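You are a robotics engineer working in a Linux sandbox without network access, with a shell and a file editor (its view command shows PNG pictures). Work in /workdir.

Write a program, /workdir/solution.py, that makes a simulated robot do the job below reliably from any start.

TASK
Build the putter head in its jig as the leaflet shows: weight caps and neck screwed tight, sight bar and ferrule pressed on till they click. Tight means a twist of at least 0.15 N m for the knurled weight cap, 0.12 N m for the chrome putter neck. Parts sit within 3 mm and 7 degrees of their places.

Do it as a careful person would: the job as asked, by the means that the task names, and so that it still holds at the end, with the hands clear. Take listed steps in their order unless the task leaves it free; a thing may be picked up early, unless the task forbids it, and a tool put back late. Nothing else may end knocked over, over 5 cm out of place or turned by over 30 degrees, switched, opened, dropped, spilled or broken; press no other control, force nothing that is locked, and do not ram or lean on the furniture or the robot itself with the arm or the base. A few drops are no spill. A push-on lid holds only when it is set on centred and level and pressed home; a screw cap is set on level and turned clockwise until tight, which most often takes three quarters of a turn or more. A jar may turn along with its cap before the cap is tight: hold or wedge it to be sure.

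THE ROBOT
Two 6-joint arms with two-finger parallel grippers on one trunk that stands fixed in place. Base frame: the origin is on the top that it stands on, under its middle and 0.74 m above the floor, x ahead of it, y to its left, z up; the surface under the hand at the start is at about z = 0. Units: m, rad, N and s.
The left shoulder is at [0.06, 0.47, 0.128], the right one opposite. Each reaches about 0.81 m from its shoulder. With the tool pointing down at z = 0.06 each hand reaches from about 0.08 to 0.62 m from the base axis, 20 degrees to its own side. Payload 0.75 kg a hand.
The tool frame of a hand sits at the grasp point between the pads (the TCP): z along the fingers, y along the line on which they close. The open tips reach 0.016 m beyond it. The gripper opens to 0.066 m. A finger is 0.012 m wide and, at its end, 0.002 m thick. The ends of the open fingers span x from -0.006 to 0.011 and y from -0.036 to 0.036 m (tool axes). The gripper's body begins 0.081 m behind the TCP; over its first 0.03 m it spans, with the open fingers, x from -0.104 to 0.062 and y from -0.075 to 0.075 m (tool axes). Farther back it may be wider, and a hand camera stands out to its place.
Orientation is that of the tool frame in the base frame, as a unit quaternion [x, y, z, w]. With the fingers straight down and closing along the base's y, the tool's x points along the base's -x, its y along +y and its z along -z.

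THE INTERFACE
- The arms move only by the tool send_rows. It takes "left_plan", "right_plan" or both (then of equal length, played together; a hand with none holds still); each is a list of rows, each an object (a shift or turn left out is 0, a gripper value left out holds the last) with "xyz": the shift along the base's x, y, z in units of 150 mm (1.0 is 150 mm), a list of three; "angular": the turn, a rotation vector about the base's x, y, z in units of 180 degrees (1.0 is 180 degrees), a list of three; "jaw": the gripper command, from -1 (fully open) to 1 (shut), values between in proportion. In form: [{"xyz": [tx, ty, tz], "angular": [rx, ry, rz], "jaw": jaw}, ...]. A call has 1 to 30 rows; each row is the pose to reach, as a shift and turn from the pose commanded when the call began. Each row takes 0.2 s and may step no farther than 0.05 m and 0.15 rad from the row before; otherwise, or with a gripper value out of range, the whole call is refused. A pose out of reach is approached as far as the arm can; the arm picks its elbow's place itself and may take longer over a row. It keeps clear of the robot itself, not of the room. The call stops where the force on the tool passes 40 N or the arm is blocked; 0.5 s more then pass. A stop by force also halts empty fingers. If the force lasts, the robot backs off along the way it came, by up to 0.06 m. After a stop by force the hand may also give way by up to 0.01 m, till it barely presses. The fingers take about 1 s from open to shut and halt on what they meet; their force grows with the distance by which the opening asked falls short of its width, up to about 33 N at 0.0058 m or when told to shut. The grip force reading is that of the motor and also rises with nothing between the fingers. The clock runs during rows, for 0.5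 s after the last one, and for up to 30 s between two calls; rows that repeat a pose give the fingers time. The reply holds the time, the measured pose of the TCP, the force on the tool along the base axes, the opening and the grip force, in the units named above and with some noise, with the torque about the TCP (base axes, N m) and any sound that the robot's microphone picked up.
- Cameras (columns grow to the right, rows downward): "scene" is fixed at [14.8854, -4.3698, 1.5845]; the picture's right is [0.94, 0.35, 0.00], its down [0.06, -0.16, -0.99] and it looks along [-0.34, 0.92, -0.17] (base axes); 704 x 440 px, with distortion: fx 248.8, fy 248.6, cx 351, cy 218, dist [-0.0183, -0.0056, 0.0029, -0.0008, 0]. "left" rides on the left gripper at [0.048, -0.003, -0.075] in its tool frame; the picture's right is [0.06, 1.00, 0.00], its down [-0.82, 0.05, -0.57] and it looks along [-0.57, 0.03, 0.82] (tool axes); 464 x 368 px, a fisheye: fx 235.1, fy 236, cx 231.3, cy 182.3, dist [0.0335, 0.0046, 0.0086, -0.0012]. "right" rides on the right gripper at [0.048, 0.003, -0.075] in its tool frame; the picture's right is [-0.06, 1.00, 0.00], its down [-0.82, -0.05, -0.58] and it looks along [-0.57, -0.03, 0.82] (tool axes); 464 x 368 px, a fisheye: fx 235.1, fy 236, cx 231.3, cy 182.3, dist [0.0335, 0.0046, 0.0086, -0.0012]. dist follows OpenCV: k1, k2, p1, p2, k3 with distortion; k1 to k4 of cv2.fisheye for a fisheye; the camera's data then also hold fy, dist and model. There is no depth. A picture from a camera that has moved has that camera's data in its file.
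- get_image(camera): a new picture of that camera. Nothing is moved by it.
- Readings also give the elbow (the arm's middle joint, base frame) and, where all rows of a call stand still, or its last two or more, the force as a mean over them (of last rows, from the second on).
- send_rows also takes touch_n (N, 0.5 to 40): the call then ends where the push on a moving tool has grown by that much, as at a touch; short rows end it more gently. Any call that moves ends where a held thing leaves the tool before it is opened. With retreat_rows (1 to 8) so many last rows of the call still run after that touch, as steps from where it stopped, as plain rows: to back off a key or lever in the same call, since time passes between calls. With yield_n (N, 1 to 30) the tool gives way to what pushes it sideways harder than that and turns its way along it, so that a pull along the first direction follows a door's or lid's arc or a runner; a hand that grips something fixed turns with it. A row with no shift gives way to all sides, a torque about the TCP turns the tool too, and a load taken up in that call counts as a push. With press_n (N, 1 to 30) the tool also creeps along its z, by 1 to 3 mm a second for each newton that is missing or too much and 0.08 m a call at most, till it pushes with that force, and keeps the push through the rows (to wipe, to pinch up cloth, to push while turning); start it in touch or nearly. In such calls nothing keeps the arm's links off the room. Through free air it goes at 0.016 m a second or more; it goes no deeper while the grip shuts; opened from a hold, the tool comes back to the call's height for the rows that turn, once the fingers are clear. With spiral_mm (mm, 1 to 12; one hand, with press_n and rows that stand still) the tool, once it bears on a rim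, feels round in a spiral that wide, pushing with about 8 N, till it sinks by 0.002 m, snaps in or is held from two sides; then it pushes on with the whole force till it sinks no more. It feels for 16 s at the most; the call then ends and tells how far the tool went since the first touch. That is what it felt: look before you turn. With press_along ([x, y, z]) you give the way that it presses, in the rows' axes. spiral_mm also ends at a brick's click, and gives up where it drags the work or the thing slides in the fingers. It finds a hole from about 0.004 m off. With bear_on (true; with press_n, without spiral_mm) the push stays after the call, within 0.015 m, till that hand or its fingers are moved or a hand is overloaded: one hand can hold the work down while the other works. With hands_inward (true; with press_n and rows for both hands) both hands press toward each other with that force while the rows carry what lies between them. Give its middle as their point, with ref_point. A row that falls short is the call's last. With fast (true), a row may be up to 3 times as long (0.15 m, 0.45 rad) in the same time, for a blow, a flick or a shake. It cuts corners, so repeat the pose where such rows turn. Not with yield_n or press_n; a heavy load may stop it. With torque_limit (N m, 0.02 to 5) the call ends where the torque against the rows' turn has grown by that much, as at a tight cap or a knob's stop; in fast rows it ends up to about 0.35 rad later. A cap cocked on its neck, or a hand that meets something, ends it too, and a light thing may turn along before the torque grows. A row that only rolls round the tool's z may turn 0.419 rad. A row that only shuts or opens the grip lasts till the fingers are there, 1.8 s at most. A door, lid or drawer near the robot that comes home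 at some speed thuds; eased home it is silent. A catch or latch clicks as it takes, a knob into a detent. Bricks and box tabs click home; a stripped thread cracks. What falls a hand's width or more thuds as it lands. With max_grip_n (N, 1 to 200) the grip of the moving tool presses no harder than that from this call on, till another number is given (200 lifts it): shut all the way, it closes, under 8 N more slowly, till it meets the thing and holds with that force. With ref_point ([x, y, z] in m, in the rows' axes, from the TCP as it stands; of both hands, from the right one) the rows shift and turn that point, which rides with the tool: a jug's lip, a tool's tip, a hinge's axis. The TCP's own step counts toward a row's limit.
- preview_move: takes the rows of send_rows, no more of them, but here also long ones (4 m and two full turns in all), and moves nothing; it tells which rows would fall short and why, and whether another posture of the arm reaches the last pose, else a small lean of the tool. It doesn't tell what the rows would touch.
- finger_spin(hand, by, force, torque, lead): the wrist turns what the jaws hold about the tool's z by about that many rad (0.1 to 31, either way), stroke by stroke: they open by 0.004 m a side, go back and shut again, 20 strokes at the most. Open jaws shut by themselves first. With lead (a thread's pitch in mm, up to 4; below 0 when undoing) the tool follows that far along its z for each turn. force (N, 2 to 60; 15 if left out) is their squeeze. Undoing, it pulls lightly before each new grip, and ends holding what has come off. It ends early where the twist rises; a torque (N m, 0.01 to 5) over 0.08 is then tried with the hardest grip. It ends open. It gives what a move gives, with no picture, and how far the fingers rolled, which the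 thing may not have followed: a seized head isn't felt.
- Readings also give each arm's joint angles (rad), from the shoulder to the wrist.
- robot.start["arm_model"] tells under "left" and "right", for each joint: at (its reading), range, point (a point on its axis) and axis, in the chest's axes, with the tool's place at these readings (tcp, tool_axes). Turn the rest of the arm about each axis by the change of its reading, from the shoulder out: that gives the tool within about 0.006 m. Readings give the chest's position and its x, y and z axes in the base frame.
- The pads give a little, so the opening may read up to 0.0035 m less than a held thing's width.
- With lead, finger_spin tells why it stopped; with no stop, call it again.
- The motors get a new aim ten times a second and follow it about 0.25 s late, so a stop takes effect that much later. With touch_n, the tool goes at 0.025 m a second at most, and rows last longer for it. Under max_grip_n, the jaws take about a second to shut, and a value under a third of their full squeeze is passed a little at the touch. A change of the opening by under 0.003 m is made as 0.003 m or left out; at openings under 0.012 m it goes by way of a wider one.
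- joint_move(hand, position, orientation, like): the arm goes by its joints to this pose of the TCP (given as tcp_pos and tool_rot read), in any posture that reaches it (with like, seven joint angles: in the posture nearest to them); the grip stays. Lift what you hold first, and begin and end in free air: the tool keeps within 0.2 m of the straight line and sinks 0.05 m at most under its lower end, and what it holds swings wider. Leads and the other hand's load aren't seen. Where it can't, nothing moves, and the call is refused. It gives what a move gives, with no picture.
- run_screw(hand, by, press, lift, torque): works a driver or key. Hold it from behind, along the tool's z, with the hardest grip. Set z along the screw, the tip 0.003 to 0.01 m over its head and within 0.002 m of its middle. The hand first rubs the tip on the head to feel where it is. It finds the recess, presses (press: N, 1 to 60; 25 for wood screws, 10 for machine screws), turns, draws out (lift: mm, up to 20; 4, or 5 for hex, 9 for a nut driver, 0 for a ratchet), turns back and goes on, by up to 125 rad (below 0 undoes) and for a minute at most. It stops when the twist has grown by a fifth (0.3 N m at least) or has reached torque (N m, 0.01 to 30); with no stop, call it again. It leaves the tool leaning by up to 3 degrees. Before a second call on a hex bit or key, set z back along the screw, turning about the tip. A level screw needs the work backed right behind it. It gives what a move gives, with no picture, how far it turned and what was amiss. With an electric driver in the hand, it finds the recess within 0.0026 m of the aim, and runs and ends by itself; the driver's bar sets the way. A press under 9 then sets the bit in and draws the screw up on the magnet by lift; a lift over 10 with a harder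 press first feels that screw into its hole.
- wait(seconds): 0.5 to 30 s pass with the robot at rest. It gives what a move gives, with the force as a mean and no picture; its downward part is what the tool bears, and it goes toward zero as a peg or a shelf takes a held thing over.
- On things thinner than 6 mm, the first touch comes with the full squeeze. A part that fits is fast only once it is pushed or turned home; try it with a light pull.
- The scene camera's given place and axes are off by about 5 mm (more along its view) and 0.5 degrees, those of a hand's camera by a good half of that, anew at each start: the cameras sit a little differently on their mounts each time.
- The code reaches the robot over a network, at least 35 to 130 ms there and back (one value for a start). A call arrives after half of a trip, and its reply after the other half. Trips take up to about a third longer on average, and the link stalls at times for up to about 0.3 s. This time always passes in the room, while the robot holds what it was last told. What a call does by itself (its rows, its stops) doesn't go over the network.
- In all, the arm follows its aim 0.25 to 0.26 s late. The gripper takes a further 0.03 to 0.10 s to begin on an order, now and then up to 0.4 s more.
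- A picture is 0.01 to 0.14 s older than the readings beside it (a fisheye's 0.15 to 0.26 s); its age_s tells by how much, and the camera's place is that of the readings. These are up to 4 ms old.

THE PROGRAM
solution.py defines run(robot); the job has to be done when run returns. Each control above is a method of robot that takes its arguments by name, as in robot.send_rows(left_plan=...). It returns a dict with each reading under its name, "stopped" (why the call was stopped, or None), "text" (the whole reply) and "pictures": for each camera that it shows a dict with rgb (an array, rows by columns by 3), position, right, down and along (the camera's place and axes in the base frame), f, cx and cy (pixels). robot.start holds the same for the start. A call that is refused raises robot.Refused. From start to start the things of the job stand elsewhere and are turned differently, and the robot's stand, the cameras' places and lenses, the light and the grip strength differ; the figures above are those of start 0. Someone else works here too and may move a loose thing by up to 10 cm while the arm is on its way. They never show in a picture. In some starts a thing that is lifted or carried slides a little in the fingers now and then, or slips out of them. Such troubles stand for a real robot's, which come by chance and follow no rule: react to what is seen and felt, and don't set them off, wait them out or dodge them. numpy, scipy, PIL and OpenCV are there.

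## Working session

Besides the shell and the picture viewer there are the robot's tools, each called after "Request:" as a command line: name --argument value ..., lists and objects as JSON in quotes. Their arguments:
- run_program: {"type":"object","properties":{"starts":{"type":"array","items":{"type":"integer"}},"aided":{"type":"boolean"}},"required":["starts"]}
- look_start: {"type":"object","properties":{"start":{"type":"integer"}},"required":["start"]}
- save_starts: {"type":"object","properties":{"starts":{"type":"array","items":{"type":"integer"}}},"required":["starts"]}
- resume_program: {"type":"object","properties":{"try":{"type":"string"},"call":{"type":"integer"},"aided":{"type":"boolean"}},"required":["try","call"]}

Start 0 reads:
time: 0.0
left_tcp_pos: [0.3243, 0.1416, 0.2624]
left_tool_rot: [0.001, 1.0, 0.008, -0.005]
left_ft_force: [0.3, -0.2, 0.2]
left_wrist_torque: [0.0, -0.02, -0.01]
left_gripper_width: 0.066
left_gripper_force: 0.0
left_joint angles: [0.894, 0.246, 0.0, 1.131, -0.002, 1.784, 0.892]
left_elbow: [0.142, 0.3679, 0.404]
right_tcp_pos: [0.3274, -0.1307, 0.2413]
right_tool_rot: [-0.003, 1.0, -0.008, -0.007]
right_ft_force: [-0.4, -0.1, 0.5]
right_wrist_torque: [0.04, 0.03, 0.03]
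right_gripper_width: 0.066
right_gripper_force: 0.1
right_joint angles: [0.904, 0.276, 0.0, 1.159, 0.002, 1.728, 0.897]
right_elbow: [0.146, -0.361, 0.3998]
chest position: [0.0001, 0.0001, 0.128]
chest axes: [[1.0, -0.0004, 0.0], [0.0004, 1.0, 0.0], [0.0, 0.0, 1.0]]
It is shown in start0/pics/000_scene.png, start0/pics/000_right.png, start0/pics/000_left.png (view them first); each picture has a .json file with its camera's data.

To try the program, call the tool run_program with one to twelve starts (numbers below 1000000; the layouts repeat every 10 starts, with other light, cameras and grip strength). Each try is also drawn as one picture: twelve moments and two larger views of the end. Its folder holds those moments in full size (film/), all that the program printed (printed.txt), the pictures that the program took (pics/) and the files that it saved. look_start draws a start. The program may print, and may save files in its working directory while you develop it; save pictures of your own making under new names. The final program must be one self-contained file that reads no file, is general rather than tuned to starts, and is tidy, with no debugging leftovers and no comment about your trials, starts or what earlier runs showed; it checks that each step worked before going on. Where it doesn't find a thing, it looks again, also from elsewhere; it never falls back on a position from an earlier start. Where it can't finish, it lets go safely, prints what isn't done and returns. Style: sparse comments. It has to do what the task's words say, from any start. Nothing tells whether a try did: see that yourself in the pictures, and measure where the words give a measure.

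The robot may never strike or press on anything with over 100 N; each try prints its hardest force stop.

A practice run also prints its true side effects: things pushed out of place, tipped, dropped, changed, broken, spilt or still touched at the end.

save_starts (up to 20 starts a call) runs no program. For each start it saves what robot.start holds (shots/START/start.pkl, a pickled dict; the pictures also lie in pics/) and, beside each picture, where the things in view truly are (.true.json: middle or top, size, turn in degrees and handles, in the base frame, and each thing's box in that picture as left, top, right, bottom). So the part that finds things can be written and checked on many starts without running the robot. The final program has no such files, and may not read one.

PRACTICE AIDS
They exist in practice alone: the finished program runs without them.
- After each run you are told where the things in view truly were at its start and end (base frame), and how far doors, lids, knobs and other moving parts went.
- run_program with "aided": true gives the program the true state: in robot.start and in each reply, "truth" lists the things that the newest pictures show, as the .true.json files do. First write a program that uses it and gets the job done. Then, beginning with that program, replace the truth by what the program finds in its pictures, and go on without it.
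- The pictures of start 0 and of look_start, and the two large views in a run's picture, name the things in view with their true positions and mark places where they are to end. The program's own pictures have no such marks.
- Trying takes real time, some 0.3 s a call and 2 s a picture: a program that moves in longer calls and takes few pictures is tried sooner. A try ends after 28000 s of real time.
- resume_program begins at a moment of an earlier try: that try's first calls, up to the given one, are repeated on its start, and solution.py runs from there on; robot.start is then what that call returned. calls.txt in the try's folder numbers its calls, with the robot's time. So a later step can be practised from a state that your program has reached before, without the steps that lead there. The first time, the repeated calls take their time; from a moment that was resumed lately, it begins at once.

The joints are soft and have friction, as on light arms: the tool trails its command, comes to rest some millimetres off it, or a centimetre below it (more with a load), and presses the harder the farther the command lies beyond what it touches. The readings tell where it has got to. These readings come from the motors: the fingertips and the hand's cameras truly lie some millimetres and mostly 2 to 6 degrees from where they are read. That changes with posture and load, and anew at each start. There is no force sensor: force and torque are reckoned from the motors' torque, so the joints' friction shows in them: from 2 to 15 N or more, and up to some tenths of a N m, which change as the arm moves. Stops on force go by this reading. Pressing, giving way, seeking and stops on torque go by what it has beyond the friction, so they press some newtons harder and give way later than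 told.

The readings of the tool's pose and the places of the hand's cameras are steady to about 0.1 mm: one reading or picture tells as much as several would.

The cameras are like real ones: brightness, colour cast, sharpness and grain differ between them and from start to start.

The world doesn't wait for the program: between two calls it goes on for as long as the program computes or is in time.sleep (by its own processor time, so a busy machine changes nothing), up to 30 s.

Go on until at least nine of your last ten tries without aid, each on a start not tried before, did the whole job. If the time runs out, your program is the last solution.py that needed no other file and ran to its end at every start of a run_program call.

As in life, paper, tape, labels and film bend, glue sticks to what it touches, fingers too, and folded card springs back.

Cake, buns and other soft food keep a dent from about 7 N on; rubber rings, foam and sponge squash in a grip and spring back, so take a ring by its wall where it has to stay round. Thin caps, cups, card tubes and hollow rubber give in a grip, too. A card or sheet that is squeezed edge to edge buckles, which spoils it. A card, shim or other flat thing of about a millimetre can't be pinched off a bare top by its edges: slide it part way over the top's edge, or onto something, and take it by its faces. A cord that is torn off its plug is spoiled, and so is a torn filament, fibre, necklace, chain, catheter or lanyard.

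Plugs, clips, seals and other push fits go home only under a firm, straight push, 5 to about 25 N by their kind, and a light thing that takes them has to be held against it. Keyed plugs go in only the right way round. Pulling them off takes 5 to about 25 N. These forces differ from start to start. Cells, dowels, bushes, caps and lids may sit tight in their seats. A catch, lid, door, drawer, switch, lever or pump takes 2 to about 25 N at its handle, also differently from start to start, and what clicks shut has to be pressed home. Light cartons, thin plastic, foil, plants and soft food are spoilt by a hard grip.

```bash
cd /workdir; ls -laR . | head -50; cat start0/pics/*.json; nproc; free -g; python3 -V; pip list 2>/dev/null
```

```text
.:
total 16
drwxr-xr-x  4 agent agent 4096 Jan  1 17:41 .
drwxr-xr-x 22 root  root  4096 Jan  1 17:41 ..
drwxr-xr-x  2 agent agent 4096 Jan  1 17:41 pics
drwxr-xr-x  3 agent agent 4096 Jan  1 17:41 start0

./pics:
total 8
drwxr-xr-x 2 agent agent 4096 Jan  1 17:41 .
drwxr-xr-x 4 agent agent 4096 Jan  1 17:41 ..

./start0:
total 12
drwxr-xr-x 3 agent agent 4096 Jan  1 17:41 .
drwxr-xr-x 4 agent agent 4096 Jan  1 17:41 ..
drwxr-xr-x 2 agent agent 4096 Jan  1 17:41 pics

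./start0/pics:
total 892
drwxr-xr-x 2 agent agent   4096 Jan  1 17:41 .
drwxr-xr-x 3 agent agent   4096 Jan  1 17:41 ..
-rw-r--r-- 1 agent agent    274 Jan  1  1970 000_left.json
-rw-r--r-- 1 agent agent 227207 Jan  1  1970 000_left.png
-rw-r--r-- 1 agent agent    277 Jan  1  1970 000_right.json
-rw-r--r-- 1 agent agent 218094 Jan  1  1970 000_right.png
-rw-r--r-- 1 agent agent    279 Jan  1  1970 000_scene.json
-rw-r--r-- 1 agent agent 440403 Jan  1  1970 000_scene.png
{"position": [0.2765, 0.1391, 0.3383], "right": [-0.0579, 0.9982, 0.0165], "down": [0.8237, 0.0385, 0.5657], "along": [0.5641, 0.0464, -0.8244], "f": 235.1, "cx": 231.3, "cy": 182.3, "fy": 236.0, "dist": [0.0335, 0.0046, 0.0086, -0.0012], "model": "fisheye", "age_s": 0.241}{"position": [0.2807, -0.1257, 0.3174], "right": [0.0535, 0.9984, -0.0168], "down": [0.8256, -0.0349, 0.5632], "along": [0.5618, -0.0439, -0.8262], "f": 235.1, "cx": 231.3, "cy": 182.3, "fy": 236.0, "dist": [0.0335, 0.0046, 0.0086, -0.0012], "model": "fisheye", "age_s": 0.224}{"position": [14.8854, -4.3698, 1.5845], "right": [0.9374, 0.3483, 0.0], "down": [0.0594, -0.1598, -0.9854], "along": [-0.3432, 0.9237, -0.1704], "f": 248.8, "cx": 351.0, "cy": 218.0, "fy": 248.6, "dist": [-0.0183, -0.0056, 0.0029, -0.0008, 0], "model": "radial", "age_s": 0.035}2
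               total        used        free      shared  buff/cache   available
Mem:               3           0           3           0           0           3
Swap:              0           0           0
Python 3.13.15
```

View /workdir/start0/pics/000_scene.png

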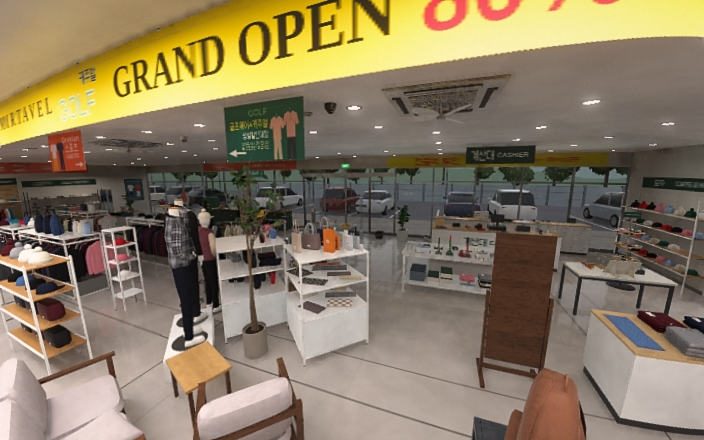

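View /workdir/start0/pics/000_right.png

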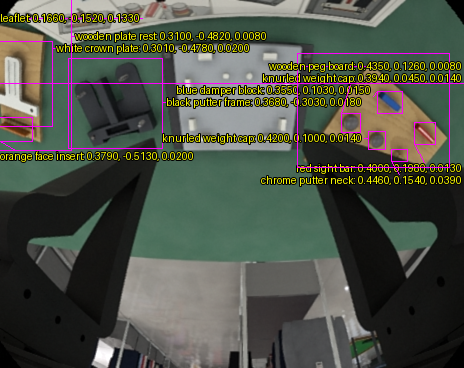

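View /workdir/start0/pics/000_left.png

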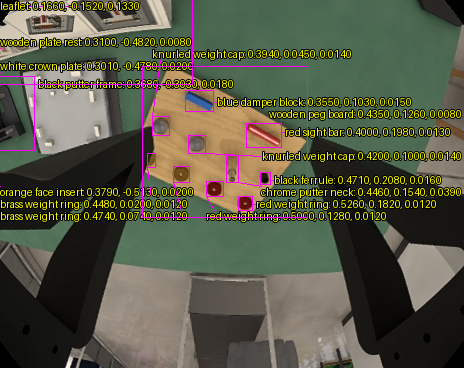

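Request:
save_starts --starts '[0,1,2,3,4,5,6,7,8,9]'

```text
shots/0: start.pkl, pics/000_scene.true.json, pics/000_right.true.json, pics/000_left.true.json
shots/1: start.pkl, pics/000_scene.true.json, pics/000_right.true.json, pics/000_left.true.json
shots/2: start.pkl, pics/000_scene.true.json, pics/000_right.true.json, pics/000_left.true.json
shots/3: start.pkl, pics/000_scene.true.json, pics/000_right.true.json, pics/000_left.true.json
shots/4: start.pkl, pics/000_scene.true.json, pics/000_right.true.json, pics/000_left.true.json
shots/5: start.pkl, pics/000_scene.true.json, pics/000_right.true.json, pics/000_left.true.json
shots/6: start.pkl, pics/000_scene.true.json, pics/000_right.true.json, pics/000_left.true.json
shots/7: start.pkl, pics/000_scene.true.json, pics/000_right.true.json, pics/000_left.true.json
shots/8: start.pkl, pics/000_scene.true.json, pics/000_right.true.json, pics/000_left.true.json
shots/9: start.pkl, pics/000_scene.true.json, pics/000_right.true.json, pics/000_left.true.json
```

Request:
look_start --start 1

```text
time: 0.0
left_tcp_pos: [0.3959, 0.468, 0.2679]
left_tool_rot: [0.001, 1.0, 0.001, -0.009]
left_ft_force: [0.6, 0.7, 0.3]
left_wrist_torque: [0.01, 0.01, -0.01]
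left_gripper_width: 0.066
left_gripper_force: 0.1
left_joint angles: [0.007, -0.058, 0.0, 1.506, -0.002, 1.712, 0.005]
left_elbow: [0.1018, 0.4698, 0.4311]
right_tcp_pos: [0.2974, -0.4141, 0.2759]
right_tool_rot: [-0.001, 1.0, -0.002, -0.009]
right_ft_force: [-0.2, 0.0, -0.7]
right_wrist_torque: [-0.01, 0.02, -0.01]
right_gripper_width: 0.066
right_gripper_force: 0.1
right_joint angles: [0.23, -0.356, 0.0, 1.775, 0.0, 1.742, 0.229]
right_elbow: [0.0119, -0.4809, 0.4298]
chest position: [-0.0001, -0.0001, 0.128]
chest axes: [[1.0, 0.0, 0.0], [0.0, 1.0, 0.0], [0.0, 0.0, 1.0]]
head pan, tilt: [-0.34, 1.08]
pictures: runs/002_start1/pics/000_scene.png, runs/002_start1/pics/000_right.png, runs/002_start1/pics/000_left.png
```

```bash
cd /workdir; ls shots/0 shots/0/pics; cat shots/0/pics/000_right.true.json; echo; cat shots/0/pics/000_left.true.json; echo; cat shots/0/pics/000_scene.true.json; python3 -c "
import pickle
d=pickle.load(open('shots/0/start.pkl','rb'))
for k,v in d.items():
    if k=='pictures':
        for c,p in v.items(): print(c,{a:(b if a!='rgb' else b.shape) for a,b in p.items()})
    else: print(k,repr(v))
"; python3 -c "import cv2,scipy,numpy,PIL;print(cv2.__version__,scipy.__version__,numpy.__version__,PIL.__version__)"; python3 -c "import torch"; python3 -c "import matplotlib";python3 -c "import sklearn"; which gcc g++
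```

```text
shots/0:
pics
start.pkl

shots/0/pics:
000_left.json
000_left.png
000_left.true.json
000_right.json
000_right.png
000_right.true.json
000_scene.json
000_scene.png
000_scene.true.json
{"time_s": 0.0, "things": [{"name": "black putter frame", "centre": [0.368, -0.303, 0.018], "size": [0.112, 0.1, 0.035], "yaw": 102.0, "tilt": 0, "foot_top_z": [0.0, 0.035], "box": [68, 58, 162, 148]}, {"name": "orange face insert", "centre": [0.379, -0.513, 0.02], "size": [0.066, 0.004, 0.023], "yaw": 65.0, "tilt": 0, "foot_top_z": [0.008, 0.031], "box": [-2, 117, 32, 141]}, {"name": "blue damper block", "centre": [0.355, 0.103, 0.015], "size": [0.04, 0.01, 0.014], "yaw": 65.0, "tilt": 0, "foot_top_z": [0.008, 0.022], "box": [377, 91, 402, 113]}, {"name": "brass weight ring", "centre": [0.448, 0.02, 0.012], "size": [0.026, 0.026, 0.008], "yaw": 65.0, "tilt": 0, "foot_top_z": [0.008, 0.016]}, {"name": "red weight ring", "centre": [0.5, 0.128, 0.012], "size": [0.026, 0.026, 0.008], "yaw": 65.0, "tilt": 0, "foot_top_z": [0.008, 0.016]}, {"name": "brass weight ring", "centre": [0.474, 0.074, 0.012], "size": [0.026, 0.026, 0.008], "yaw": 65.0, "tilt": 0, "foot_top_z": [0.008, 0.016]}, {"name": "red weight ring", "centre": [0.526, 0.182, 0.012], "size": [0.026, 0.026, 0.008], "yaw": 65.0, "tilt": 0, "foot_top_z": [0.008, 0.016]}, {"name": "white crown plate", "centre": [0.301, -0.478, 0.02], "size": [0.112, 0.088, 0.008], "yaw": 65.0, "tilt": 0, "foot_top_z": [0.016, 0.025], "box": [-14, 41, 52, 126]}, {"name": "knurled weight cap", "centre": [0.394, 0.045, 0.014], "size": [0.024, 0.024, 0.012], "yaw": 65.0, "tilt": 0, "foot_top_z": [0.008, 0.02], "box": [341, 113, 360, 132]}, {"name": "knurled weight cap", "centre": [0.42, 0.1, 0.014], "size": [0.024, 0.024, 0.012], "yaw": 65.0, "tilt":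 0, "foot_top_z": [0.008, 0.02], "box": [368, 131, 385, 149]}, {"name": "red sight bar", "centre": [0.4, 0.198, 0.013], "size": [0.01, 0.054, 0.01], "yaw": 155.0, "tilt": 0, "foot_top_z": [0.008, 0.018], "box": [414, 122, 435, 144]}, {"name": "chrome putter neck", "centre": [0.446, 0.154, 0.039], "size": [0.016, 0.018, 0.062], "yaw": 65.0, "tilt": 0, "foot_top_z": [0.008, 0.07], "box": [391, 149, 407, 161]}, {"name": "black ferrule", "centre": [0.471, 0.208, 0.016], "size": [0.014, 0.014, 0.015], "yaw": 65.0, "tilt": 0, "foot_top_z": [0.008, 0.023]}, {"name": "leaflet", "centre": [0.166, -0.152, 0.133], "size": [0.42, 0.193, 0.265], "yaw": 92.0, "tilt": 0, "foot_top_z": [0.0, 0.265], "box": [-43, -46, 504, 83]}, {"name": "wooden peg board", "centre": [0.435, 0.126, 0.008], "size": [0.23, 0.175, 0.015], "yaw": 65.0, "tilt": 0, "foot_top_z": [0.0, 0.015], "box": [297, 53, 449, 167]}, {"name": "wooden plate rest", "centre": [0.31, -0.482, 0.008], "size": [0.1, 0.19, 0.016], "yaw": 65.0, "tilt": 0, "foot_top_z": [0.0, 0.016], "box": [-26, -2, 71, 150]}]}
{"time_s": 0.0, "things": [{"name": "black putter frame", "centre": [0.368, -0.303, 0.018], "size": [0.112, 0.1, 0.035], "yaw": 102.0, "tilt": 0, "foot_top_z": [0.0, 0.035], "box": [-31, 76, 34, 150]}, {"name": "orange face insert", "centre": [0.379, -0.513, 0.02], "size": [0.066, 0.004, 0.023], "yaw": 65.0, "tilt": 0, "foot_top_z": [0.008, 0.031], "box": [-51, 129, -45, 137]}, {"name": "blue damper block", "centre": [0.355, 0.103, 0.015], "size": [0.04, 0.01, 0.014], "yaw": 65.0, "tilt": 0, "foot_top_z": [0.008, 0.022], "box": [185, 90, 213, 111]}, {"name": "brass weight ring", "centre": [0.448, 0.02, 0.012], "size": [0.026, 0.026, 0.008], "yaw": 65.0, "tilt": 0, "foot_top_z": [0.008, 0.016], "box": [147, 153, 155, 167]}, {"name":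 "red weight ring", "centre": [0.5, 0.128, 0.012], "size": [0.026, 0.026, 0.008], "yaw": 65.0, "tilt": 0, "foot_top_z": [0.008, 0.016], "box": [206, 181, 223, 196]}, {"name": "brass weight ring", "centre": [0.474, 0.074, 0.012], "size": [0.026, 0.026, 0.008], "yaw": 65.0, "tilt": 0, "foot_top_z": [0.008, 0.016], "box": [173, 166, 189, 182]}, {"name": "red weight ring", "centre": [0.526, 0.182, 0.012], "size": [0.026, 0.026, 0.008], "yaw": 65.0, "tilt": 0, "foot_top_z": [0.008, 0.016], "box": [238, 196, 252, 210]}, {"name": "white crown plate", "centre": [0.301, -0.478, 0.02], "size": [0.112, 0.088, 0.008], "yaw": 65.0, "tilt": 0, "foot_top_z": [0.016, 0.025], "box": [-49, 109, -41, 123]}, {"name": "knurled weight cap", "centre": [0.394, 0.045, 0.014], "size": [0.024, 0.024, 0.012], "yaw": 65.0, "tilt": 0, "foot_top_z": [0.008, 0.02], "box": [152, 116, 169, 135]}, {"name": "knurled weight cap", "centre": [0.42, 0.1, 0.014], "size": [0.024, 0.024, 0.012], "yaw": 65.0, "tilt": 0, "foot_top_z": [0.008, 0.02], "box": [188, 135, 205, 153]}, {"name": "red sight bar", "centre": [0.4, 0.198, 0.013], "size": [0.01, 0.054, 0.01], "yaw": 155.0, "tilt": 0, "foot_top_z": [0.008, 0.018], "box": [246, 123, 281, 147]}, {"name": "chrome putter neck", "centre": [0.446, 0.154, 0.039], "size": [0.016, 0.018, 0.062], "yaw": 65.0, "tilt": 0, "foot_top_z": [0.008, 0.07], "box": [226, 155, 238, 182]}, {"name": "black ferrule", "centre": [0.471, 0.208, 0.016], "size": [0.014, 0.014, 0.015], "yaw": 65.0, "tilt": 0, "foot_top_z": [0.008, 0.023], "box": [260, 172, 270, 184]}, {"name": "leaflet", "centre": [0.166, -0.152, 0.133], "size": [0.42, 0.193, 0.265], "yaw": 92.0, "tilt": 0, "foot_top_z": [0.0, 0.265], "box": [-43, -101, 192, 84]}, {"name": "wooden peg board", "centre": [0.435, 0.126, 0.008],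 "size": [0.23, 0.175, 0.015], "yaw": 65.0, "tilt": 0, "foot_top_z": [0.0, 0.015], "box": [142, 66, 307, 217]}, {"name": "wooden plate rest", "centre": [0.31, -0.482, 0.008], "size": [0.1, 0.19, 0.016], "yaw": 65.0, "tilt": 0, "foot_top_z": [0.0, 0.016], "box": [-51, 66, -24, 144]}]}
{"time_s": 0.0, "things": [{"name": "black putter frame", "centre": [0.368, -0.303, 0.018], "size": [0.112, 0.1, 0.035], "yaw": 102.0, "tilt": 0, "foot_top_z": [0.0, 0.035]}, {"name": "orange face insert", "centre": [0.379, -0.513, 0.02], "size": [0.066, 0.004, 0.023], "yaw": 65.0, "tilt": 0, "foot_top_z": [0.008, 0.031]}, {"name": "blue damper block", "centre": [0.355, 0.103, 0.015], "size": [0.04, 0.01, 0.014], "yaw": 65.0, "tilt": 0, "foot_top_z": [0.008, 0.022]}, {"name": "brass weight ring", "centre": [0.448, 0.02, 0.012], "size": [0.026, 0.026, 0.008], "yaw": 65.0, "tilt": 0, "foot_top_z": [0.008, 0.016]}, {"name": "red weight ring", "centre": [0.5, 0.128, 0.012], "size": [0.026, 0.026, 0.008], "yaw": 65.0, "tilt": 0, "foot_top_z": [0.008, 0.016]}, {"name": "brass weight ring", "centre": [0.474, 0.074, 0.012], "size": [0.026, 0.026, 0.008], "yaw": 65.0, "tilt": 0, "foot_top_z": [0.008, 0.016]}, {"name": "red weight ring", "centre": [0.526, 0.182, 0.012], "size": [0.026, 0.026, 0.008], "yaw": 65.0, "tilt": 0, "foot_top_z": [0.008, 0.016]}, {"name": "white crown plate", "centre": [0.301, -0.478, 0.02], "size": [0.112, 0.088, 0.008], "yaw": 65.0, "tilt": 0, "foot_top_z": [0.016, 0.025]}, {"name": "knurled weight cap", "centre": [0.394, 0.045, 0.014], "size": [0.024, 0.024, 0.012], "yaw": 65.0, "tilt": 0, "foot_top_z": [0.008, 0.02]}, {"name": "knurled weight cap", "centre": [0.42, 0.1, 0.014], "size": [0.024, 0.024, 0.012], "yaw": 65.0, "tilt": 0, "foot_top_z": [0.008, 0.02]}, {"name": "red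 sight bar", "centre": [0.4, 0.198, 0.013], "size": [0.01, 0.054, 0.01], "yaw": 155.0, "tilt": 0, "foot_top_z": [0.008, 0.018]}, {"name": "chrome putter neck", "centre": [0.446, 0.154, 0.039], "size": [0.016, 0.018, 0.062], "yaw": 65.0, "tilt": 0, "foot_top_z": [0.008, 0.07]}, {"name": "black ferrule", "centre": [0.471, 0.208, 0.016], "size": [0.014, 0.014, 0.015], "yaw": 65.0, "tilt": 0, "foot_top_z": [0.008, 0.023]}, {"name": "leaflet", "centre": [0.166, -0.152, 0.133], "size": [0.42, 0.193, 0.265], "yaw": 92.0, "tilt": 0, "foot_top_z": [0.0, 0.265]}, {"name": "wooden peg board", "centre": [0.435, 0.126, 0.008], "size": [0.23, 0.175, 0.015], "yaw": 65.0, "tilt": 0, "foot_top_z": [0.0, 0.015]}, {"name": "wooden plate rest", "centre": [0.31, -0.482, 0.008], "size": [0.1, 0.19, 0.016], "yaw": 65.0, "tilt": 0, "foot_top_z": [0.0, 0.016]}]}stopped None
text 'time: 0.0\nleft_tcp_pos: [0.3243, 0.1416, 0.2624]\nleft_tool_rot: [0.001, 1.0, 0.008, -0.005]\nleft_ft_force: [0.3, -0.2, 0.2]\nleft_wrist_torque: [0.0, -0.02, -0.01]\nleft_gripper_width: 0.066\nleft_gripper_force: 0.0\nleft_joint angles: [0.894, 0.246, 0.0, 1.131, -0.002, 1.784, 0.892]\nleft_elbow: [0.142, 0.3679, 0.404]\nright_tcp_pos: [0.3274, -0.1307, 0.2413]\nright_tool_rot: [-0.003, 1.0, -0.008, -0.007]\nright_ft_force: [-0.4, -0.1, 0.5]\nright_wrist_torque: [0.04, 0.03, 0.03]\nright_gripper_width: 0.066\nright_gripper_force: 0.1\nright_joint angles: [0.904, 0.276, 0.0, 1.159, 0.002, 1.728, 0.897]\nright_elbow: [0.146, -0.361, 0.3998]\nchest position: [0.0001, 0.0001, 0.128]\nchest axes: [[1.0, -0.0004, 0.0], [0.0004, 1.0, 0.0], [0.0, 0.0, 1.0]]'
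time 0.0
left_tcp_pos [0.3243, 0.1416, 0.2624]
left_tool_rot [0.001, 1.0, 0.008, -0.005]
left_ft_force [0.3, -0.2, 0.2]
left_wrist_torque [0.0, -0.02, -0.01]
left_gripper_width 0.066
left_gripper_force 0.0
left_joint angles [0.894, 0.246, 0.0, 1.131, -0.002, 1.784, 0.892]
left_elbow [0.142, 0.3679, 0.404]
right_tcp_pos [0.3274, -0.1307, 0.2413]
right_tool_rot [-0.003, 1.0, -0.008, -0.007]
right_ft_force [-0.4, -0.1, 0.5]
right_wrist_torque [0.04, 0.03, 0.03]
right_gripper_width 0.066
right_gripper_force 0.1
right_joint angles [0.904, 0.276, 0.0, 1.159, 0.002, 1.728, 0.897]
right_elbow [0.146, -0.361, 0.3998]
chest position [0.0001, 0.0001, 0.128]
chest axes [[1.0, -0.0004, 0.0], [0.0004, 1.0, 0.0], [0.0, 0.0, 1.0]]
scene {'position': array([14.8854, -4.3698,  1.5845]), 'right': array([0.9374, 0.3483, 0.    ]), 'down': array([ 0.0594, -0.1598, -0.9854]), 'along': array([-0.3432,  0.9237, -0.1704]), 'f': 248.8, 'cx': 351.0, 'cy': 218.0, 'fy': 248.6, 'dist': array([-0.0183, -0.0056,  0.0029, -0.0008,  0.    ]), 'model': 'radial', 'age_s': 0.035, 'rgb': (440, 704, 3)}
right {'position': array([ 0.2807, -0.1257,  0.3174]), 'right': array([ 0.0535,  0.9984, -0.0168]), 'down': array([ 0.8256, -0.0349,  0.5632]), 'along': array([ 0.5618, -0.0439, -0.8262]), 'f': 235.1, 'cx': 231.3, 'cy': 182.3, 'fy': 236.0, 'dist': array([ 0.0335,  0.0046,  0.0086, -0.0012]), 'model': 'fisheye', 'age_s': 0.224, 'rgb': (368, 464, 3)}
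left {'position': array([0.2765, 0.1391, 0.3383]), 'right': array([-0.0579,  0.9982,  0.0165]), 'down': array([0.8237, 0.0385, 0.5657]), 'along': array([ 0.5641,  0.0464, -0.8244]), 'f': 235.1, 'cx': 231.3, 'cy': 182.3, 'fy': 236.0, 'dist': array([ 0.0335,  0.0046,  0.0086, -0.0012]), 'model': 'fisheye', 'age_s': 0.241, 'rgb': (368, 464, 3)}
arm_model {'left': {'at': [0.89378, 0.24627, 0.0, 1.13115, -0.00105, 1.78338, 0.89099], 'range': [[-3.05433, 3.05433], [-1.81514, 1.22173], [0.0, 0.0], [0.03491, 3.10669], [-3.05433, 3.05433], [-1.8326, 2.19911], [-3.05433, 3.05433]], 'point': [[0.06, 0.47, -0.048], [0.06, 0.47, 0.0], [0.06, 0.47, 0.0], [0.142, 0.368, 0.2765], [0.265, 0.215, 0.3149], [0.3264, 0.1385, 0.3341], [0.3253, 0.1401, 0.2294]], 'axis': [[0.0, 0.0, -1.0], [0.7794, 0.6265, 0.0], [0.0, 0.0, 0.0], [0.7794, 0.6265, 0.0], [-0.6148, 0.7649, -0.1922], [0.7793, 0.6266, 0.001], [0.0113, -0.0156, 0.9998]], 'slides': [False, False, False, False, False, False, False], 'tcp': [0.3243, 0.1416, 0.1344], 'tool_axes': [[-0.9999, 0.0016, 0.0105], [0.0018, 0.9999, 0.0156], [-0.0105, 0.0156, -0.9998]]}, 'right': {'at': [0.90321, 0.27611, 0.0, 1.1589, 0.00087, 1.72805, 0.89623], 'range': [[-3.05433, 3.05433], [-1.81514, 1.22173], [0.0, 0.0], [0.03491, 3.10669], [-3.05433, 3.05433], [-1.8326, 2.19911], [-3.05433, 3.05433]], 'point': [[0.06, -0.47, -0.048], [0.06, -0.47, 0.0], [0.06, -0.47, 0.0], [0.1461, -0.3608, 0.2724], [0.2688, -0.2051, 0.2995], [0.3301, -0.1273, 0.313], [0.3286, -0.129, 0.2083]], 'axis': [[0.0, 0.0, 1.0], [-0.7854, 0.619, 0.0], [0.0, 0.0, 0.0], [-0.7854, 0.619, 0.0], [0.6133, 0.7781, 0.1354], [-0.7854, 0.6189, 0.0009], [-0.014, -0.0163, -0.9998]], 'slides': [False, False, False, False, False, False, False], 'tcp': [0.3274, -0.1306, 0.1133], 'tool_axes': [[-0.9999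, -0.0063, 0.0133], [-0.0065, 0.9998, -0.0162], [-0.0132, -0.0163, -0.9998]]}}
4.12.0 1.16.1 2.3.5 12.3.0Traceback (most recent call last):
  File "<string>", line 1, in <module>
    import torch
ModuleNotFoundError: No module named 'torch'
Traceback (most recent call last):
  File "<string>", line 1, in <module>
    import matplotlib
ModuleNotFoundError: No module named 'matplotlib'
Traceback (most recent call last):
  File "<string>", line 1, in <module>
    import sklearn
ModuleNotFoundError: No module named 'sklearn'
which: no gcc in (/usr/local/sbin:/usr/local/bin:/usr/sbin:/usr/bin:/sbin:/bin)
which: no g++ in (/usr/local/sbin:/usr/local/bin:/usr/sbin:/usr/bin:/sbin:/bin)
```

```bash
cd /workdir; mkdir -p tools view; cat > tools/mont.py <<'E'
import sys,cv2,numpy as np
def mont(files,out,cols=2,scale=2,label=True):
    ims=[]
    for f in files:
        im=cv2.imread(f) if isinstance(f,str) else f
        im=cv2.resize(im,None,fx=scale,fy=scale,interpolation=cv2.INTER_CUBIC)
        if label and isinstance(f,str): cv2.putText(im,f[-34:],(4,im.shape[0]-6),0,0.5,(0,255,255),1)
        ims.append(im)
    h=max(i.shape[0] for i in ims);w=max(i.shape[1] for i in ims)
    rows=(len(ims)+cols-1)//cols
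    M=np.zeros((rows*h,cols*w,3),np.uint8)
    for k,i in enumerate(ims):
        M[k//cols*h:k//cols*h+i.shape[0],k%cols*w:k%cols*w+i.shape[1]]=i
    cv2.imwrite(out,M)
if __name__=='__main__':
    mont(sys.argv[4:],sys.argv[1],int(sys.argv[2]),float(sys.argv[3]))
E
python3 tools/mont.py view/a.png 4 1 $(for s in 0 1 2 3 4 5 6 7 8 9; do echo shots/$s/pics/000_right.png shots/$s/pics/000_left.png; done)
python3 tools/mont.py view/b.png 2 2 shots/0/pics/000_right.png shots/0/pics/000_left.png
python3 - <<'E'
import json,pickle
for s in range(10):
    t=json.load(open(f'shots/{s}/pics/000_scene.true.json'))
    d=pickle.load(open(f'shots/{s}/start.pkl','rb'))
    print(s,d['left_tcp_pos'],d['right_tcp_pos'],d['chest position'],d['chest axes'][0], d['pictures']['scene']['position'])
    for x in t['things']:
        print('   ',x['name'],x['centre'],x['yaw'],x['size'])
E
```

```text
0 [0.3243, 0.1416, 0.2624] [0.3274, -0.1307, 0.2413] [0.0001, 0.0001, 0.128] [1.0, -0.0004, 0.0] [14.8854 -4.3698  1.5845]
    black putter frame [0.368, -0.303, 0.018] 102.0 [0.112, 0.1, 0.035]
    orange face insert [0.379, -0.513, 0.02] 65.0 [0.066, 0.004, 0.023]
    blue damper block [0.355, 0.103, 0.015] 65.0 [0.04, 0.01, 0.014]
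    brass weight ring [0.448, 0.02, 0.012] 65.0 [0.026, 0.026, 0.008]
    red weight ring [0.5, 0.128, 0.012] 65.0 [0.026, 0.026, 0.008]
    brass weight ring [0.474, 0.074, 0.012] 65.0 [0.026, 0.026, 0.008]
    red weight ring [0.526, 0.182, 0.012] 65.0 [0.026, 0.026, 0.008]
    white crown plate [0.301, -0.478, 0.02] 65.0 [0.112, 0.088, 0.008]
    knurled weight cap [0.394, 0.045, 0.014] 65.0 [0.024, 0.024, 0.012]
    knurled weight cap [0.42, 0.1, 0.014] 65.0 [0.024, 0.024, 0.012]
    red sight bar [0.4, 0.198, 0.013] 155.0 [0.01, 0.054, 0.01]
    chrome putter neck [0.446, 0.154, 0.039] 65.0 [0.016, 0.018, 0.062]
    black ferrule [0.471, 0.208, 0.016] 65.0 [0.014, 0.014, 0.015]
    leaflet [0.166, -0.152, 0.133] 92.0 [0.42, 0.193, 0.265]
    wooden peg board [0.435, 0.126, 0.008] 65.0 [0.23, 0.175, 0.015]
    wooden plate rest [0.31, -0.482, 0.008] 65.0 [0.1, 0.19, 0.016]
1 [0.3959, 0.468, 0.2679] [0.2974, -0.4141, 0.2759] [-0.0001, -0.0001, 0.128] [1.0, 0.0, 0.0] [-0.0977 -0.0221  0.6462]
    black putter frame [0.248, 0.048, 0.018] -89.0 [0.112, 0.1, 0.035]
    orange face insert [0.171, 0.206, 0.02] -99.0 [0.066, 0.004, 0.023]
    blue damper block [0.382, -0.369, 0.015] -97.0 [0.04, 0.01, 0.014]
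    brass weight ring [0.267, -0.318, 0.012] -97.0 [0.026, 0.026, 0.008]
    red weight ring [0.252, -0.437, 0.012] -97.0 [0.026, 0.026, 0.008]
    brass weight ring [0.26, -0.378, 0.012] -97.0 [0.026, 0.026, 0.008]
    red weight ring [0.244, -0.497, 0.012] -97.0 [0.026, 0.026, 0.008]
    white crown plate [0.255, 0.193, 0.02] -99.0 [0.112, 0.088, 0.008]
    knurled weight cap [0.327, -0.326, 0.014] -97.0 [0.024, 0.024, 0.012]
    knurled weight cap [0.319, -0.386, 0.014] -97.0 [0.024, 0.024, 0.012]
    red sight bar [0.368, -0.473, 0.013] -7.0 [0.01, 0.054, 0.01]
    chrome putter neck [0.312, -0.445, 0.039] -97.0 [0.016, 0.018, 0.062]
    black ferrule [0.304, -0.505, 0.016] -97.0 [0.014, 0.014, 0.015]
    wooden peg board [0.313, -0.415, 0.008] -97.0 [0.23, 0.175, 0.015]
    leaflet [0.584, -0.231, 0.133] -89.0 [0.42, 0.193, 0.265]
    wooden plate rest [0.245, 0.194, 0.008] -99.0 [0.1, 0.19, 0.016]
2 [0.3945, 0.4681, 0.2024] [0.2735, -0.3172, 0.3052] [0.0002, -0.0001, 0.1281] [1.0, 0.0, 0.0] [-0.0903 -0.0177  0.6522]
    black putter frame [0.178, 0.061, 0.018] -97.0 [0.112, 0.1, 0.035]
    orange face insert [0.115, 0.194, 0.02] -63.0 [0.066, 0.004, 0.023]
    blue damper block [0.334, -0.345, 0.015] -77.0 [0.04, 0.01, 0.014]
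    brass weight ring [0.209, -0.339, 0.012] -77.0 [0.026, 0.026, 0.008]
    red weight ring [0.236, -0.455, 0.012] -77.0 [0.026, 0.026, 0.008]
    brass weight ring [0.222, -0.397, 0.012] -77.0 [0.026, 0.026, 0.008]
    red weight ring [0.25, -0.514, 0.012] -77.0 [0.026, 0.026, 0.008]
    white crown plate [0.191, 0.232, 0.02] -63.0 [0.112, 0.088, 0.008]
    knurled weight cap [0.267, -0.325, 0.014] -77.0 [0.024, 0.024, 0.012]
    knurled weight cap [0.281, -0.383, 0.014] -77.0 [0.024, 0.024, 0.012]
    red sight bar [0.357, -0.448, 0.013] 13.0 [0.01, 0.054, 0.01]
    chrome putter neck [0.294, -0.442, 0.039] -77.0 [0.016, 0.018, 0.062]
    black ferrule [0.308, -0.5, 0.016] -77.0 [0.014, 0.014, 0.015]
    wooden peg board [0.285, -0.413, 0.008] -77.0 [0.23, 0.175, 0.015]
    leaflet [0.519, -0.218, 0.133] -88.0 [0.42, 0.193, 0.265]
    wooden plate rest [0.182, 0.228, 0.008] -63.0 [0.1, 0.19, 0.016]
3 [0.3966, 0.4688, 0.2885] [0.323, -0.341, 0.2953] [-0.0001, -0.0, 0.1281] [1.0, 0.0, 0.0] [-0.0917 -0.0052  0.6485]
    black putter frame [0.318, 0.06, 0.018] -94.0 [0.112, 0.1, 0.035]
    orange face insert [0.104, 0.215, 0.02] -87.0 [0.066, 0.004, 0.023]
    blue damper block [0.376, -0.306, 0.015] -90.0 [0.04, 0.01, 0.014]
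    brass weight ring [0.256, -0.271, 0.012] -90.0 [0.026, 0.026, 0.008]
    red weight ring [0.257, -0.391, 0.012] -90.0 [0.026, 0.026, 0.008]
    brass weight ring [0.257, -0.331, 0.012] -90.0 [0.026, 0.026, 0.008]
    red weight ring [0.257, -0.451, 0.012] -90.0 [0.026, 0.026, 0.008]
    white crown plate [0.189, 0.22, 0.02] -87.0 [0.112, 0.088, 0.008]
    knurled weight cap [0.316, -0.271, 0.014] -90.0 [0.024, 0.024, 0.012]
    knurled weight cap [0.317, -0.331, 0.014] -90.0 [0.024, 0.024, 0.012]
    red sight bar [0.377, -0.411, 0.013] 0.0 [0.01, 0.054, 0.01]
    chrome putter neck [0.317, -0.391, 0.039] -90.0 [0.016, 0.018, 0.062]
    black ferrule [0.317, -0.451, 0.016] -90.0 [0.014, 0.014, 0.015]
    wooden peg board [0.314, -0.361, 0.008] -90.0 [0.23, 0.175, 0.015]
    leaflet [0.55, -0.131, 0.133] -96.0 [0.42, 0.193, 0.265]
    wooden plate rest [0.179, 0.22, 0.008] -87.0 [0.1, 0.19, 0.016]
4 [0.2876, -0.0035, 0.2114] [0.301, -0.3823, 0.2946] [-0.0, -0.0001, 0.128] [1.0, 0.0, 0.0] [-0.0998 -0.0175  0.6432]
    black putter frame [0.303, 0.06, 0.018] -89.0 [0.112, 0.1, 0.035]
    orange face insert [0.122, 0.216, 0.02] -89.0 [0.066, 0.004, 0.023]
    blue damper block [0.309, -0.32, 0.015] -88.0 [0.04, 0.01, 0.014]
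    brass weight ring [0.188, -0.289, 0.012] -88.0 [0.026, 0.026, 0.008]
    red weight ring [0.192, -0.409, 0.012] -88.0 [0.026, 0.026, 0.008]
    brass weight ring [0.19, -0.349, 0.012] -88.0 [0.026, 0.026, 0.008]
    red weight ring [0.194, -0.469, 0.012] -88.0 [0.026, 0.026, 0.008]
    white crown plate [0.207, 0.217, 0.02] -89.0 [0.112, 0.088, 0.008]
    knurled weight cap [0.248, -0.287, 0.014] -88.0 [0.024, 0.024, 0.012]
    knurled weight cap [0.25, -0.347, 0.014] -88.0 [0.024, 0.024, 0.012]
    red sight bar [0.313, -0.425, 0.013] 2.0 [0.01, 0.054, 0.01]
    chrome putter neck [0.252, -0.407, 0.039] -88.0 [0.016, 0.018, 0.062]
    black ferrule [0.254, -0.467, 0.016] -88.0 [0.014, 0.014, 0.015]
    leaflet [0.543, -0.048, 0.133] -86.0 [0.42, 0.193, 0.265]
    wooden peg board [0.248, -0.377, 0.008] -88.0 [0.23, 0.175, 0.015]
    wooden plate rest [0.197, 0.217, 0.008] -89.0 [0.1, 0.19, 0.016]
5 [0.3959, 0.4703, 0.2747] [0.3088, -0.3905, 0.2825] [0.0, -0.0, 0.1281] [1.0, 0.0, 0.0] [-0.1022 -0.0245  0.6432]
    black putter frame [0.14, 0.005, 0.018] -122.0 [0.112, 0.1, 0.035]
    orange face insert [0.285, 0.12, 0.02] -80.0 [0.066, 0.004, 0.023]
    blue damper block [0.349, -0.32, 0.015] -91.0 [0.04, 0.01, 0.014]
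    brass weight ring [0.229, -0.283, 0.012] -91.0 [0.026, 0.026, 0.008]
    red weight ring [0.228, -0.403, 0.012] -91.0 [0.026, 0.026, 0.008]
    brass weight ring [0.228, -0.343, 0.012] -91.0 [0.026, 0.026, 0.008]
    red weight ring [0.227, -0.463, 0.012] -91.0 [0.026, 0.026, 0.008]
    white crown plate [0.369, 0.135, 0.02] -80.0 [0.112, 0.088, 0.008]
    knurled weight cap [0.289, -0.284, 0.014] -91.0 [0.024, 0.024, 0.012]
    knurled weight cap [0.288, -0.344, 0.014] -91.0 [0.024, 0.024, 0.012]
    red sight bar [0.347, -0.425, 0.013] -1.0 [0.01, 0.054, 0.01]
    chrome putter neck [0.288, -0.404, 0.039] -91.0 [0.016, 0.018, 0.062]
    black ferrule [0.287, -0.464, 0.016] -91.0 [0.014, 0.014, 0.015]
    wooden peg board [0.285, -0.374, 0.008] -91.0 [0.23, 0.175, 0.015]
    leaflet [0.544, -0.203, 0.133] -103.0 [0.42, 0.193, 0.265]
    wooden plate rest [0.359, 0.133, 0.008] -80.0 [0.1, 0.19, 0.016]
6 [0.3959, 0.4687, 0.2598] [0.2529, -0.3706, 0.2674] [0.0, -0.0001, 0.1279] [1.0, 0.0, 0.0] [-0.1063 -0.0227  0.6393]
    black putter frame [0.166, 0.026, 0.018] -75.0 [0.112, 0.1, 0.035]
    orange face insert [0.138, 0.183, 0.02] -81.0 [0.066, 0.004, 0.023]
    blue damper block [0.367, -0.302, 0.015] -84.0 [0.04, 0.01, 0.014]
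    brass weight ring [0.244, -0.28, 0.012] -84.0 [0.026, 0.026, 0.008]
    red weight ring [0.256, -0.399, 0.012] -84.0 [0.026, 0.026, 0.008]
    brass weight ring [0.25, -0.339, 0.012] -84.0 [0.026, 0.026, 0.008]
    red weight ring [0.262, -0.459, 0.012] -84.0 [0.026, 0.026, 0.008]
    white crown plate [0.222, 0.197, 0.02] -81.0 [0.112, 0.088, 0.008]
    knurled weight cap [0.304, -0.274, 0.014] -84.0 [0.024, 0.024, 0.012]
    knurled weight cap [0.31, -0.333, 0.014] -84.0 [0.024, 0.024, 0.012]
    red sight bar [0.378, -0.407, 0.013] 6.0 [0.01, 0.054, 0.01]
    chrome putter neck [0.316, -0.393, 0.039] -84.0 [0.016, 0.018, 0.062]
    black ferrule [0.322, -0.453, 0.016] -84.0 [0.014, 0.014, 0.015]
    wooden peg board [0.31, -0.363, 0.008] -84.0 [0.23, 0.175, 0.015]
    leaflet [0.549, -0.235, 0.133] -95.0 [0.42, 0.193, 0.265]
    wooden plate rest [0.212, 0.195, 0.008] -81.0 [0.1, 0.19, 0.016]
7 [0.3946, 0.4704, 0.202] [0.2714, -0.381, 0.3085] [-0.0001, 0.0001, 0.1281] [1.0, 0.0, 0.0] [-0.097  -0.0115  0.6444]
    black putter frame [0.29, 0.063, 0.018] -89.0 [0.112, 0.1, 0.035]
    orange face insert [0.147, 0.223, 0.02] -92.0 [0.066, 0.004, 0.023]
    blue damper block [0.382, -0.306, 0.015] -76.0 [0.04, 0.01, 0.014]
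    brass weight ring [0.257, -0.3, 0.012] -76.0 [0.026, 0.026, 0.008]
    red weight ring [0.285, -0.417, 0.012] -76.0 [0.026, 0.026, 0.008]
    brass weight ring [0.271, -0.358, 0.012] -76.0 [0.026, 0.026, 0.008]
    red weight ring [0.299, -0.475, 0.012] -76.0 [0.026, 0.026, 0.008]
    white crown plate [0.232, 0.219, 0.02] -92.0 [0.112, 0.088, 0.008]
    knurled weight cap [0.315, -0.286, 0.014] -76.0 [0.024, 0.024, 0.012]
    knurled weight cap [0.329, -0.344, 0.014] -76.0 [0.024, 0.024, 0.012]
    red sight bar [0.406, -0.408, 0.013] 14.0 [0.01, 0.054, 0.01]
    chrome putter neck [0.343, -0.403, 0.039] -76.0 [0.016, 0.018, 0.062]
    black ferrule [0.357, -0.461, 0.016] -76.0 [0.014, 0.014, 0.015]
    wooden peg board [0.334, -0.374, 0.008] -76.0 [0.23, 0.175, 0.015]
    wooden plate rest [0.222, 0.219, 0.008] -92.0 [0.1, 0.19, 0.016]
    leaflet [0.565, -0.168, 0.133] -91.0 [0.42, 0.193, 0.265]
8 [0.3945, 0.4694, 0.2021] [0.2901, -0.4273, 0.304] [-0.0, -0.0001, 0.1279] [1.0, 0.0, 0.0] [-0.0951 -0.0119  0.6461]
    black putter frame [0.305, 0.06, 0.018] -85.0 [0.112, 0.1, 0.035]
    orange face insert [0.137, 0.249, 0.02] -103.0 [0.066, 0.004, 0.023]
    blue damper block [0.327, -0.313, 0.015] -73.0 [0.04, 0.01, 0.014]
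    brass weight ring [0.202, -0.315, 0.012] -73.0 [0.026, 0.026, 0.008]
    red weight ring [0.237, -0.43, 0.012] -73.0 [0.026, 0.026, 0.008]
    brass weight ring [0.22, -0.372, 0.012] -73.0 [0.026, 0.026, 0.008]
    red weight ring [0.255, -0.487, 0.012] -73.0 [0.026, 0.026, 0.008]
    white crown plate [0.22, 0.23, 0.02] -103.0 [0.112, 0.088, 0.008]
    knurled weight cap [0.26, -0.297, 0.014] -73.0 [0.024, 0.024, 0.012]
    knurled weight cap [0.277, -0.355, 0.014] -73.0 [0.024, 0.024, 0.012]
    red sight bar [0.358, -0.414, 0.013] 17.0 [0.01, 0.054, 0.01]
    chrome putter neck [0.295, -0.412, 0.039] -73.0 [0.016, 0.018, 0.062]
    black ferrule [0.312, -0.47, 0.016] -73.0 [0.014, 0.014, 0.015]
    wooden peg board [0.284, -0.384, 0.008] -73.0 [0.23, 0.175, 0.015]
    wooden plate rest [0.21, 0.232, 0.008] -103.0 [0.1, 0.19, 0.016]
    leaflet [0.548, -0.195, 0.133] -89.0 [0.42, 0.193, 0.265]
9 [0.3947, 0.4687, 0.2018] [0.2882, -0.4085, 0.3286] [0.0001, 0.0, 0.1281] [1.0, 0.0, 0.0] [-0.1022 -0.0191  0.6417]
    black putter frame [0.157, 0.023, 0.018] -73.0 [0.112, 0.1, 0.035]
    orange face insert [0.329, 0.079, 0.02] -54.0 [0.066, 0.004, 0.023]
    blue damper block [0.331, -0.345, 0.015] -95.0 [0.04, 0.01, 0.014]
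    brass weight ring [0.215, -0.299, 0.012] -95.0 [0.026, 0.026, 0.008]
    red weight ring [0.204, -0.418, 0.012] -95.0 [0.026, 0.026, 0.008]
    brass weight ring [0.21, -0.358, 0.012] -95.0 [0.026, 0.026, 0.008]
    red weight ring [0.199, -0.478, 0.012] -95.0 [0.026, 0.026, 0.008]
    white crown plate [0.397, 0.129, 0.02] -54.0 [0.112, 0.088, 0.008]
    knurled weight cap [0.275, -0.304, 0.014] -95.0 [0.024, 0.024, 0.012]
    knurled weight cap [0.269, -0.364, 0.014] -95.0 [0.024, 0.024, 0.012]
    red sight bar [0.322, -0.449, 0.013] -5.0 [0.01, 0.054, 0.01]
    chrome putter neck [0.264, -0.424, 0.039] -95.0 [0.016, 0.018, 0.062]
    black ferrule [0.258, -0.483, 0.016] -95.0 [0.014, 0.014, 0.015]
    wooden peg board [0.264, -0.394, 0.008] -95.0 [0.23, 0.175, 0.015]
    leaflet [0.535, -0.234, 0.133] -97.0 [0.42, 0.193, 0.265]
    wooden plate rest [0.389, 0.123, 0.008] -54.0 [0.1, 0.19, 0.016]
```

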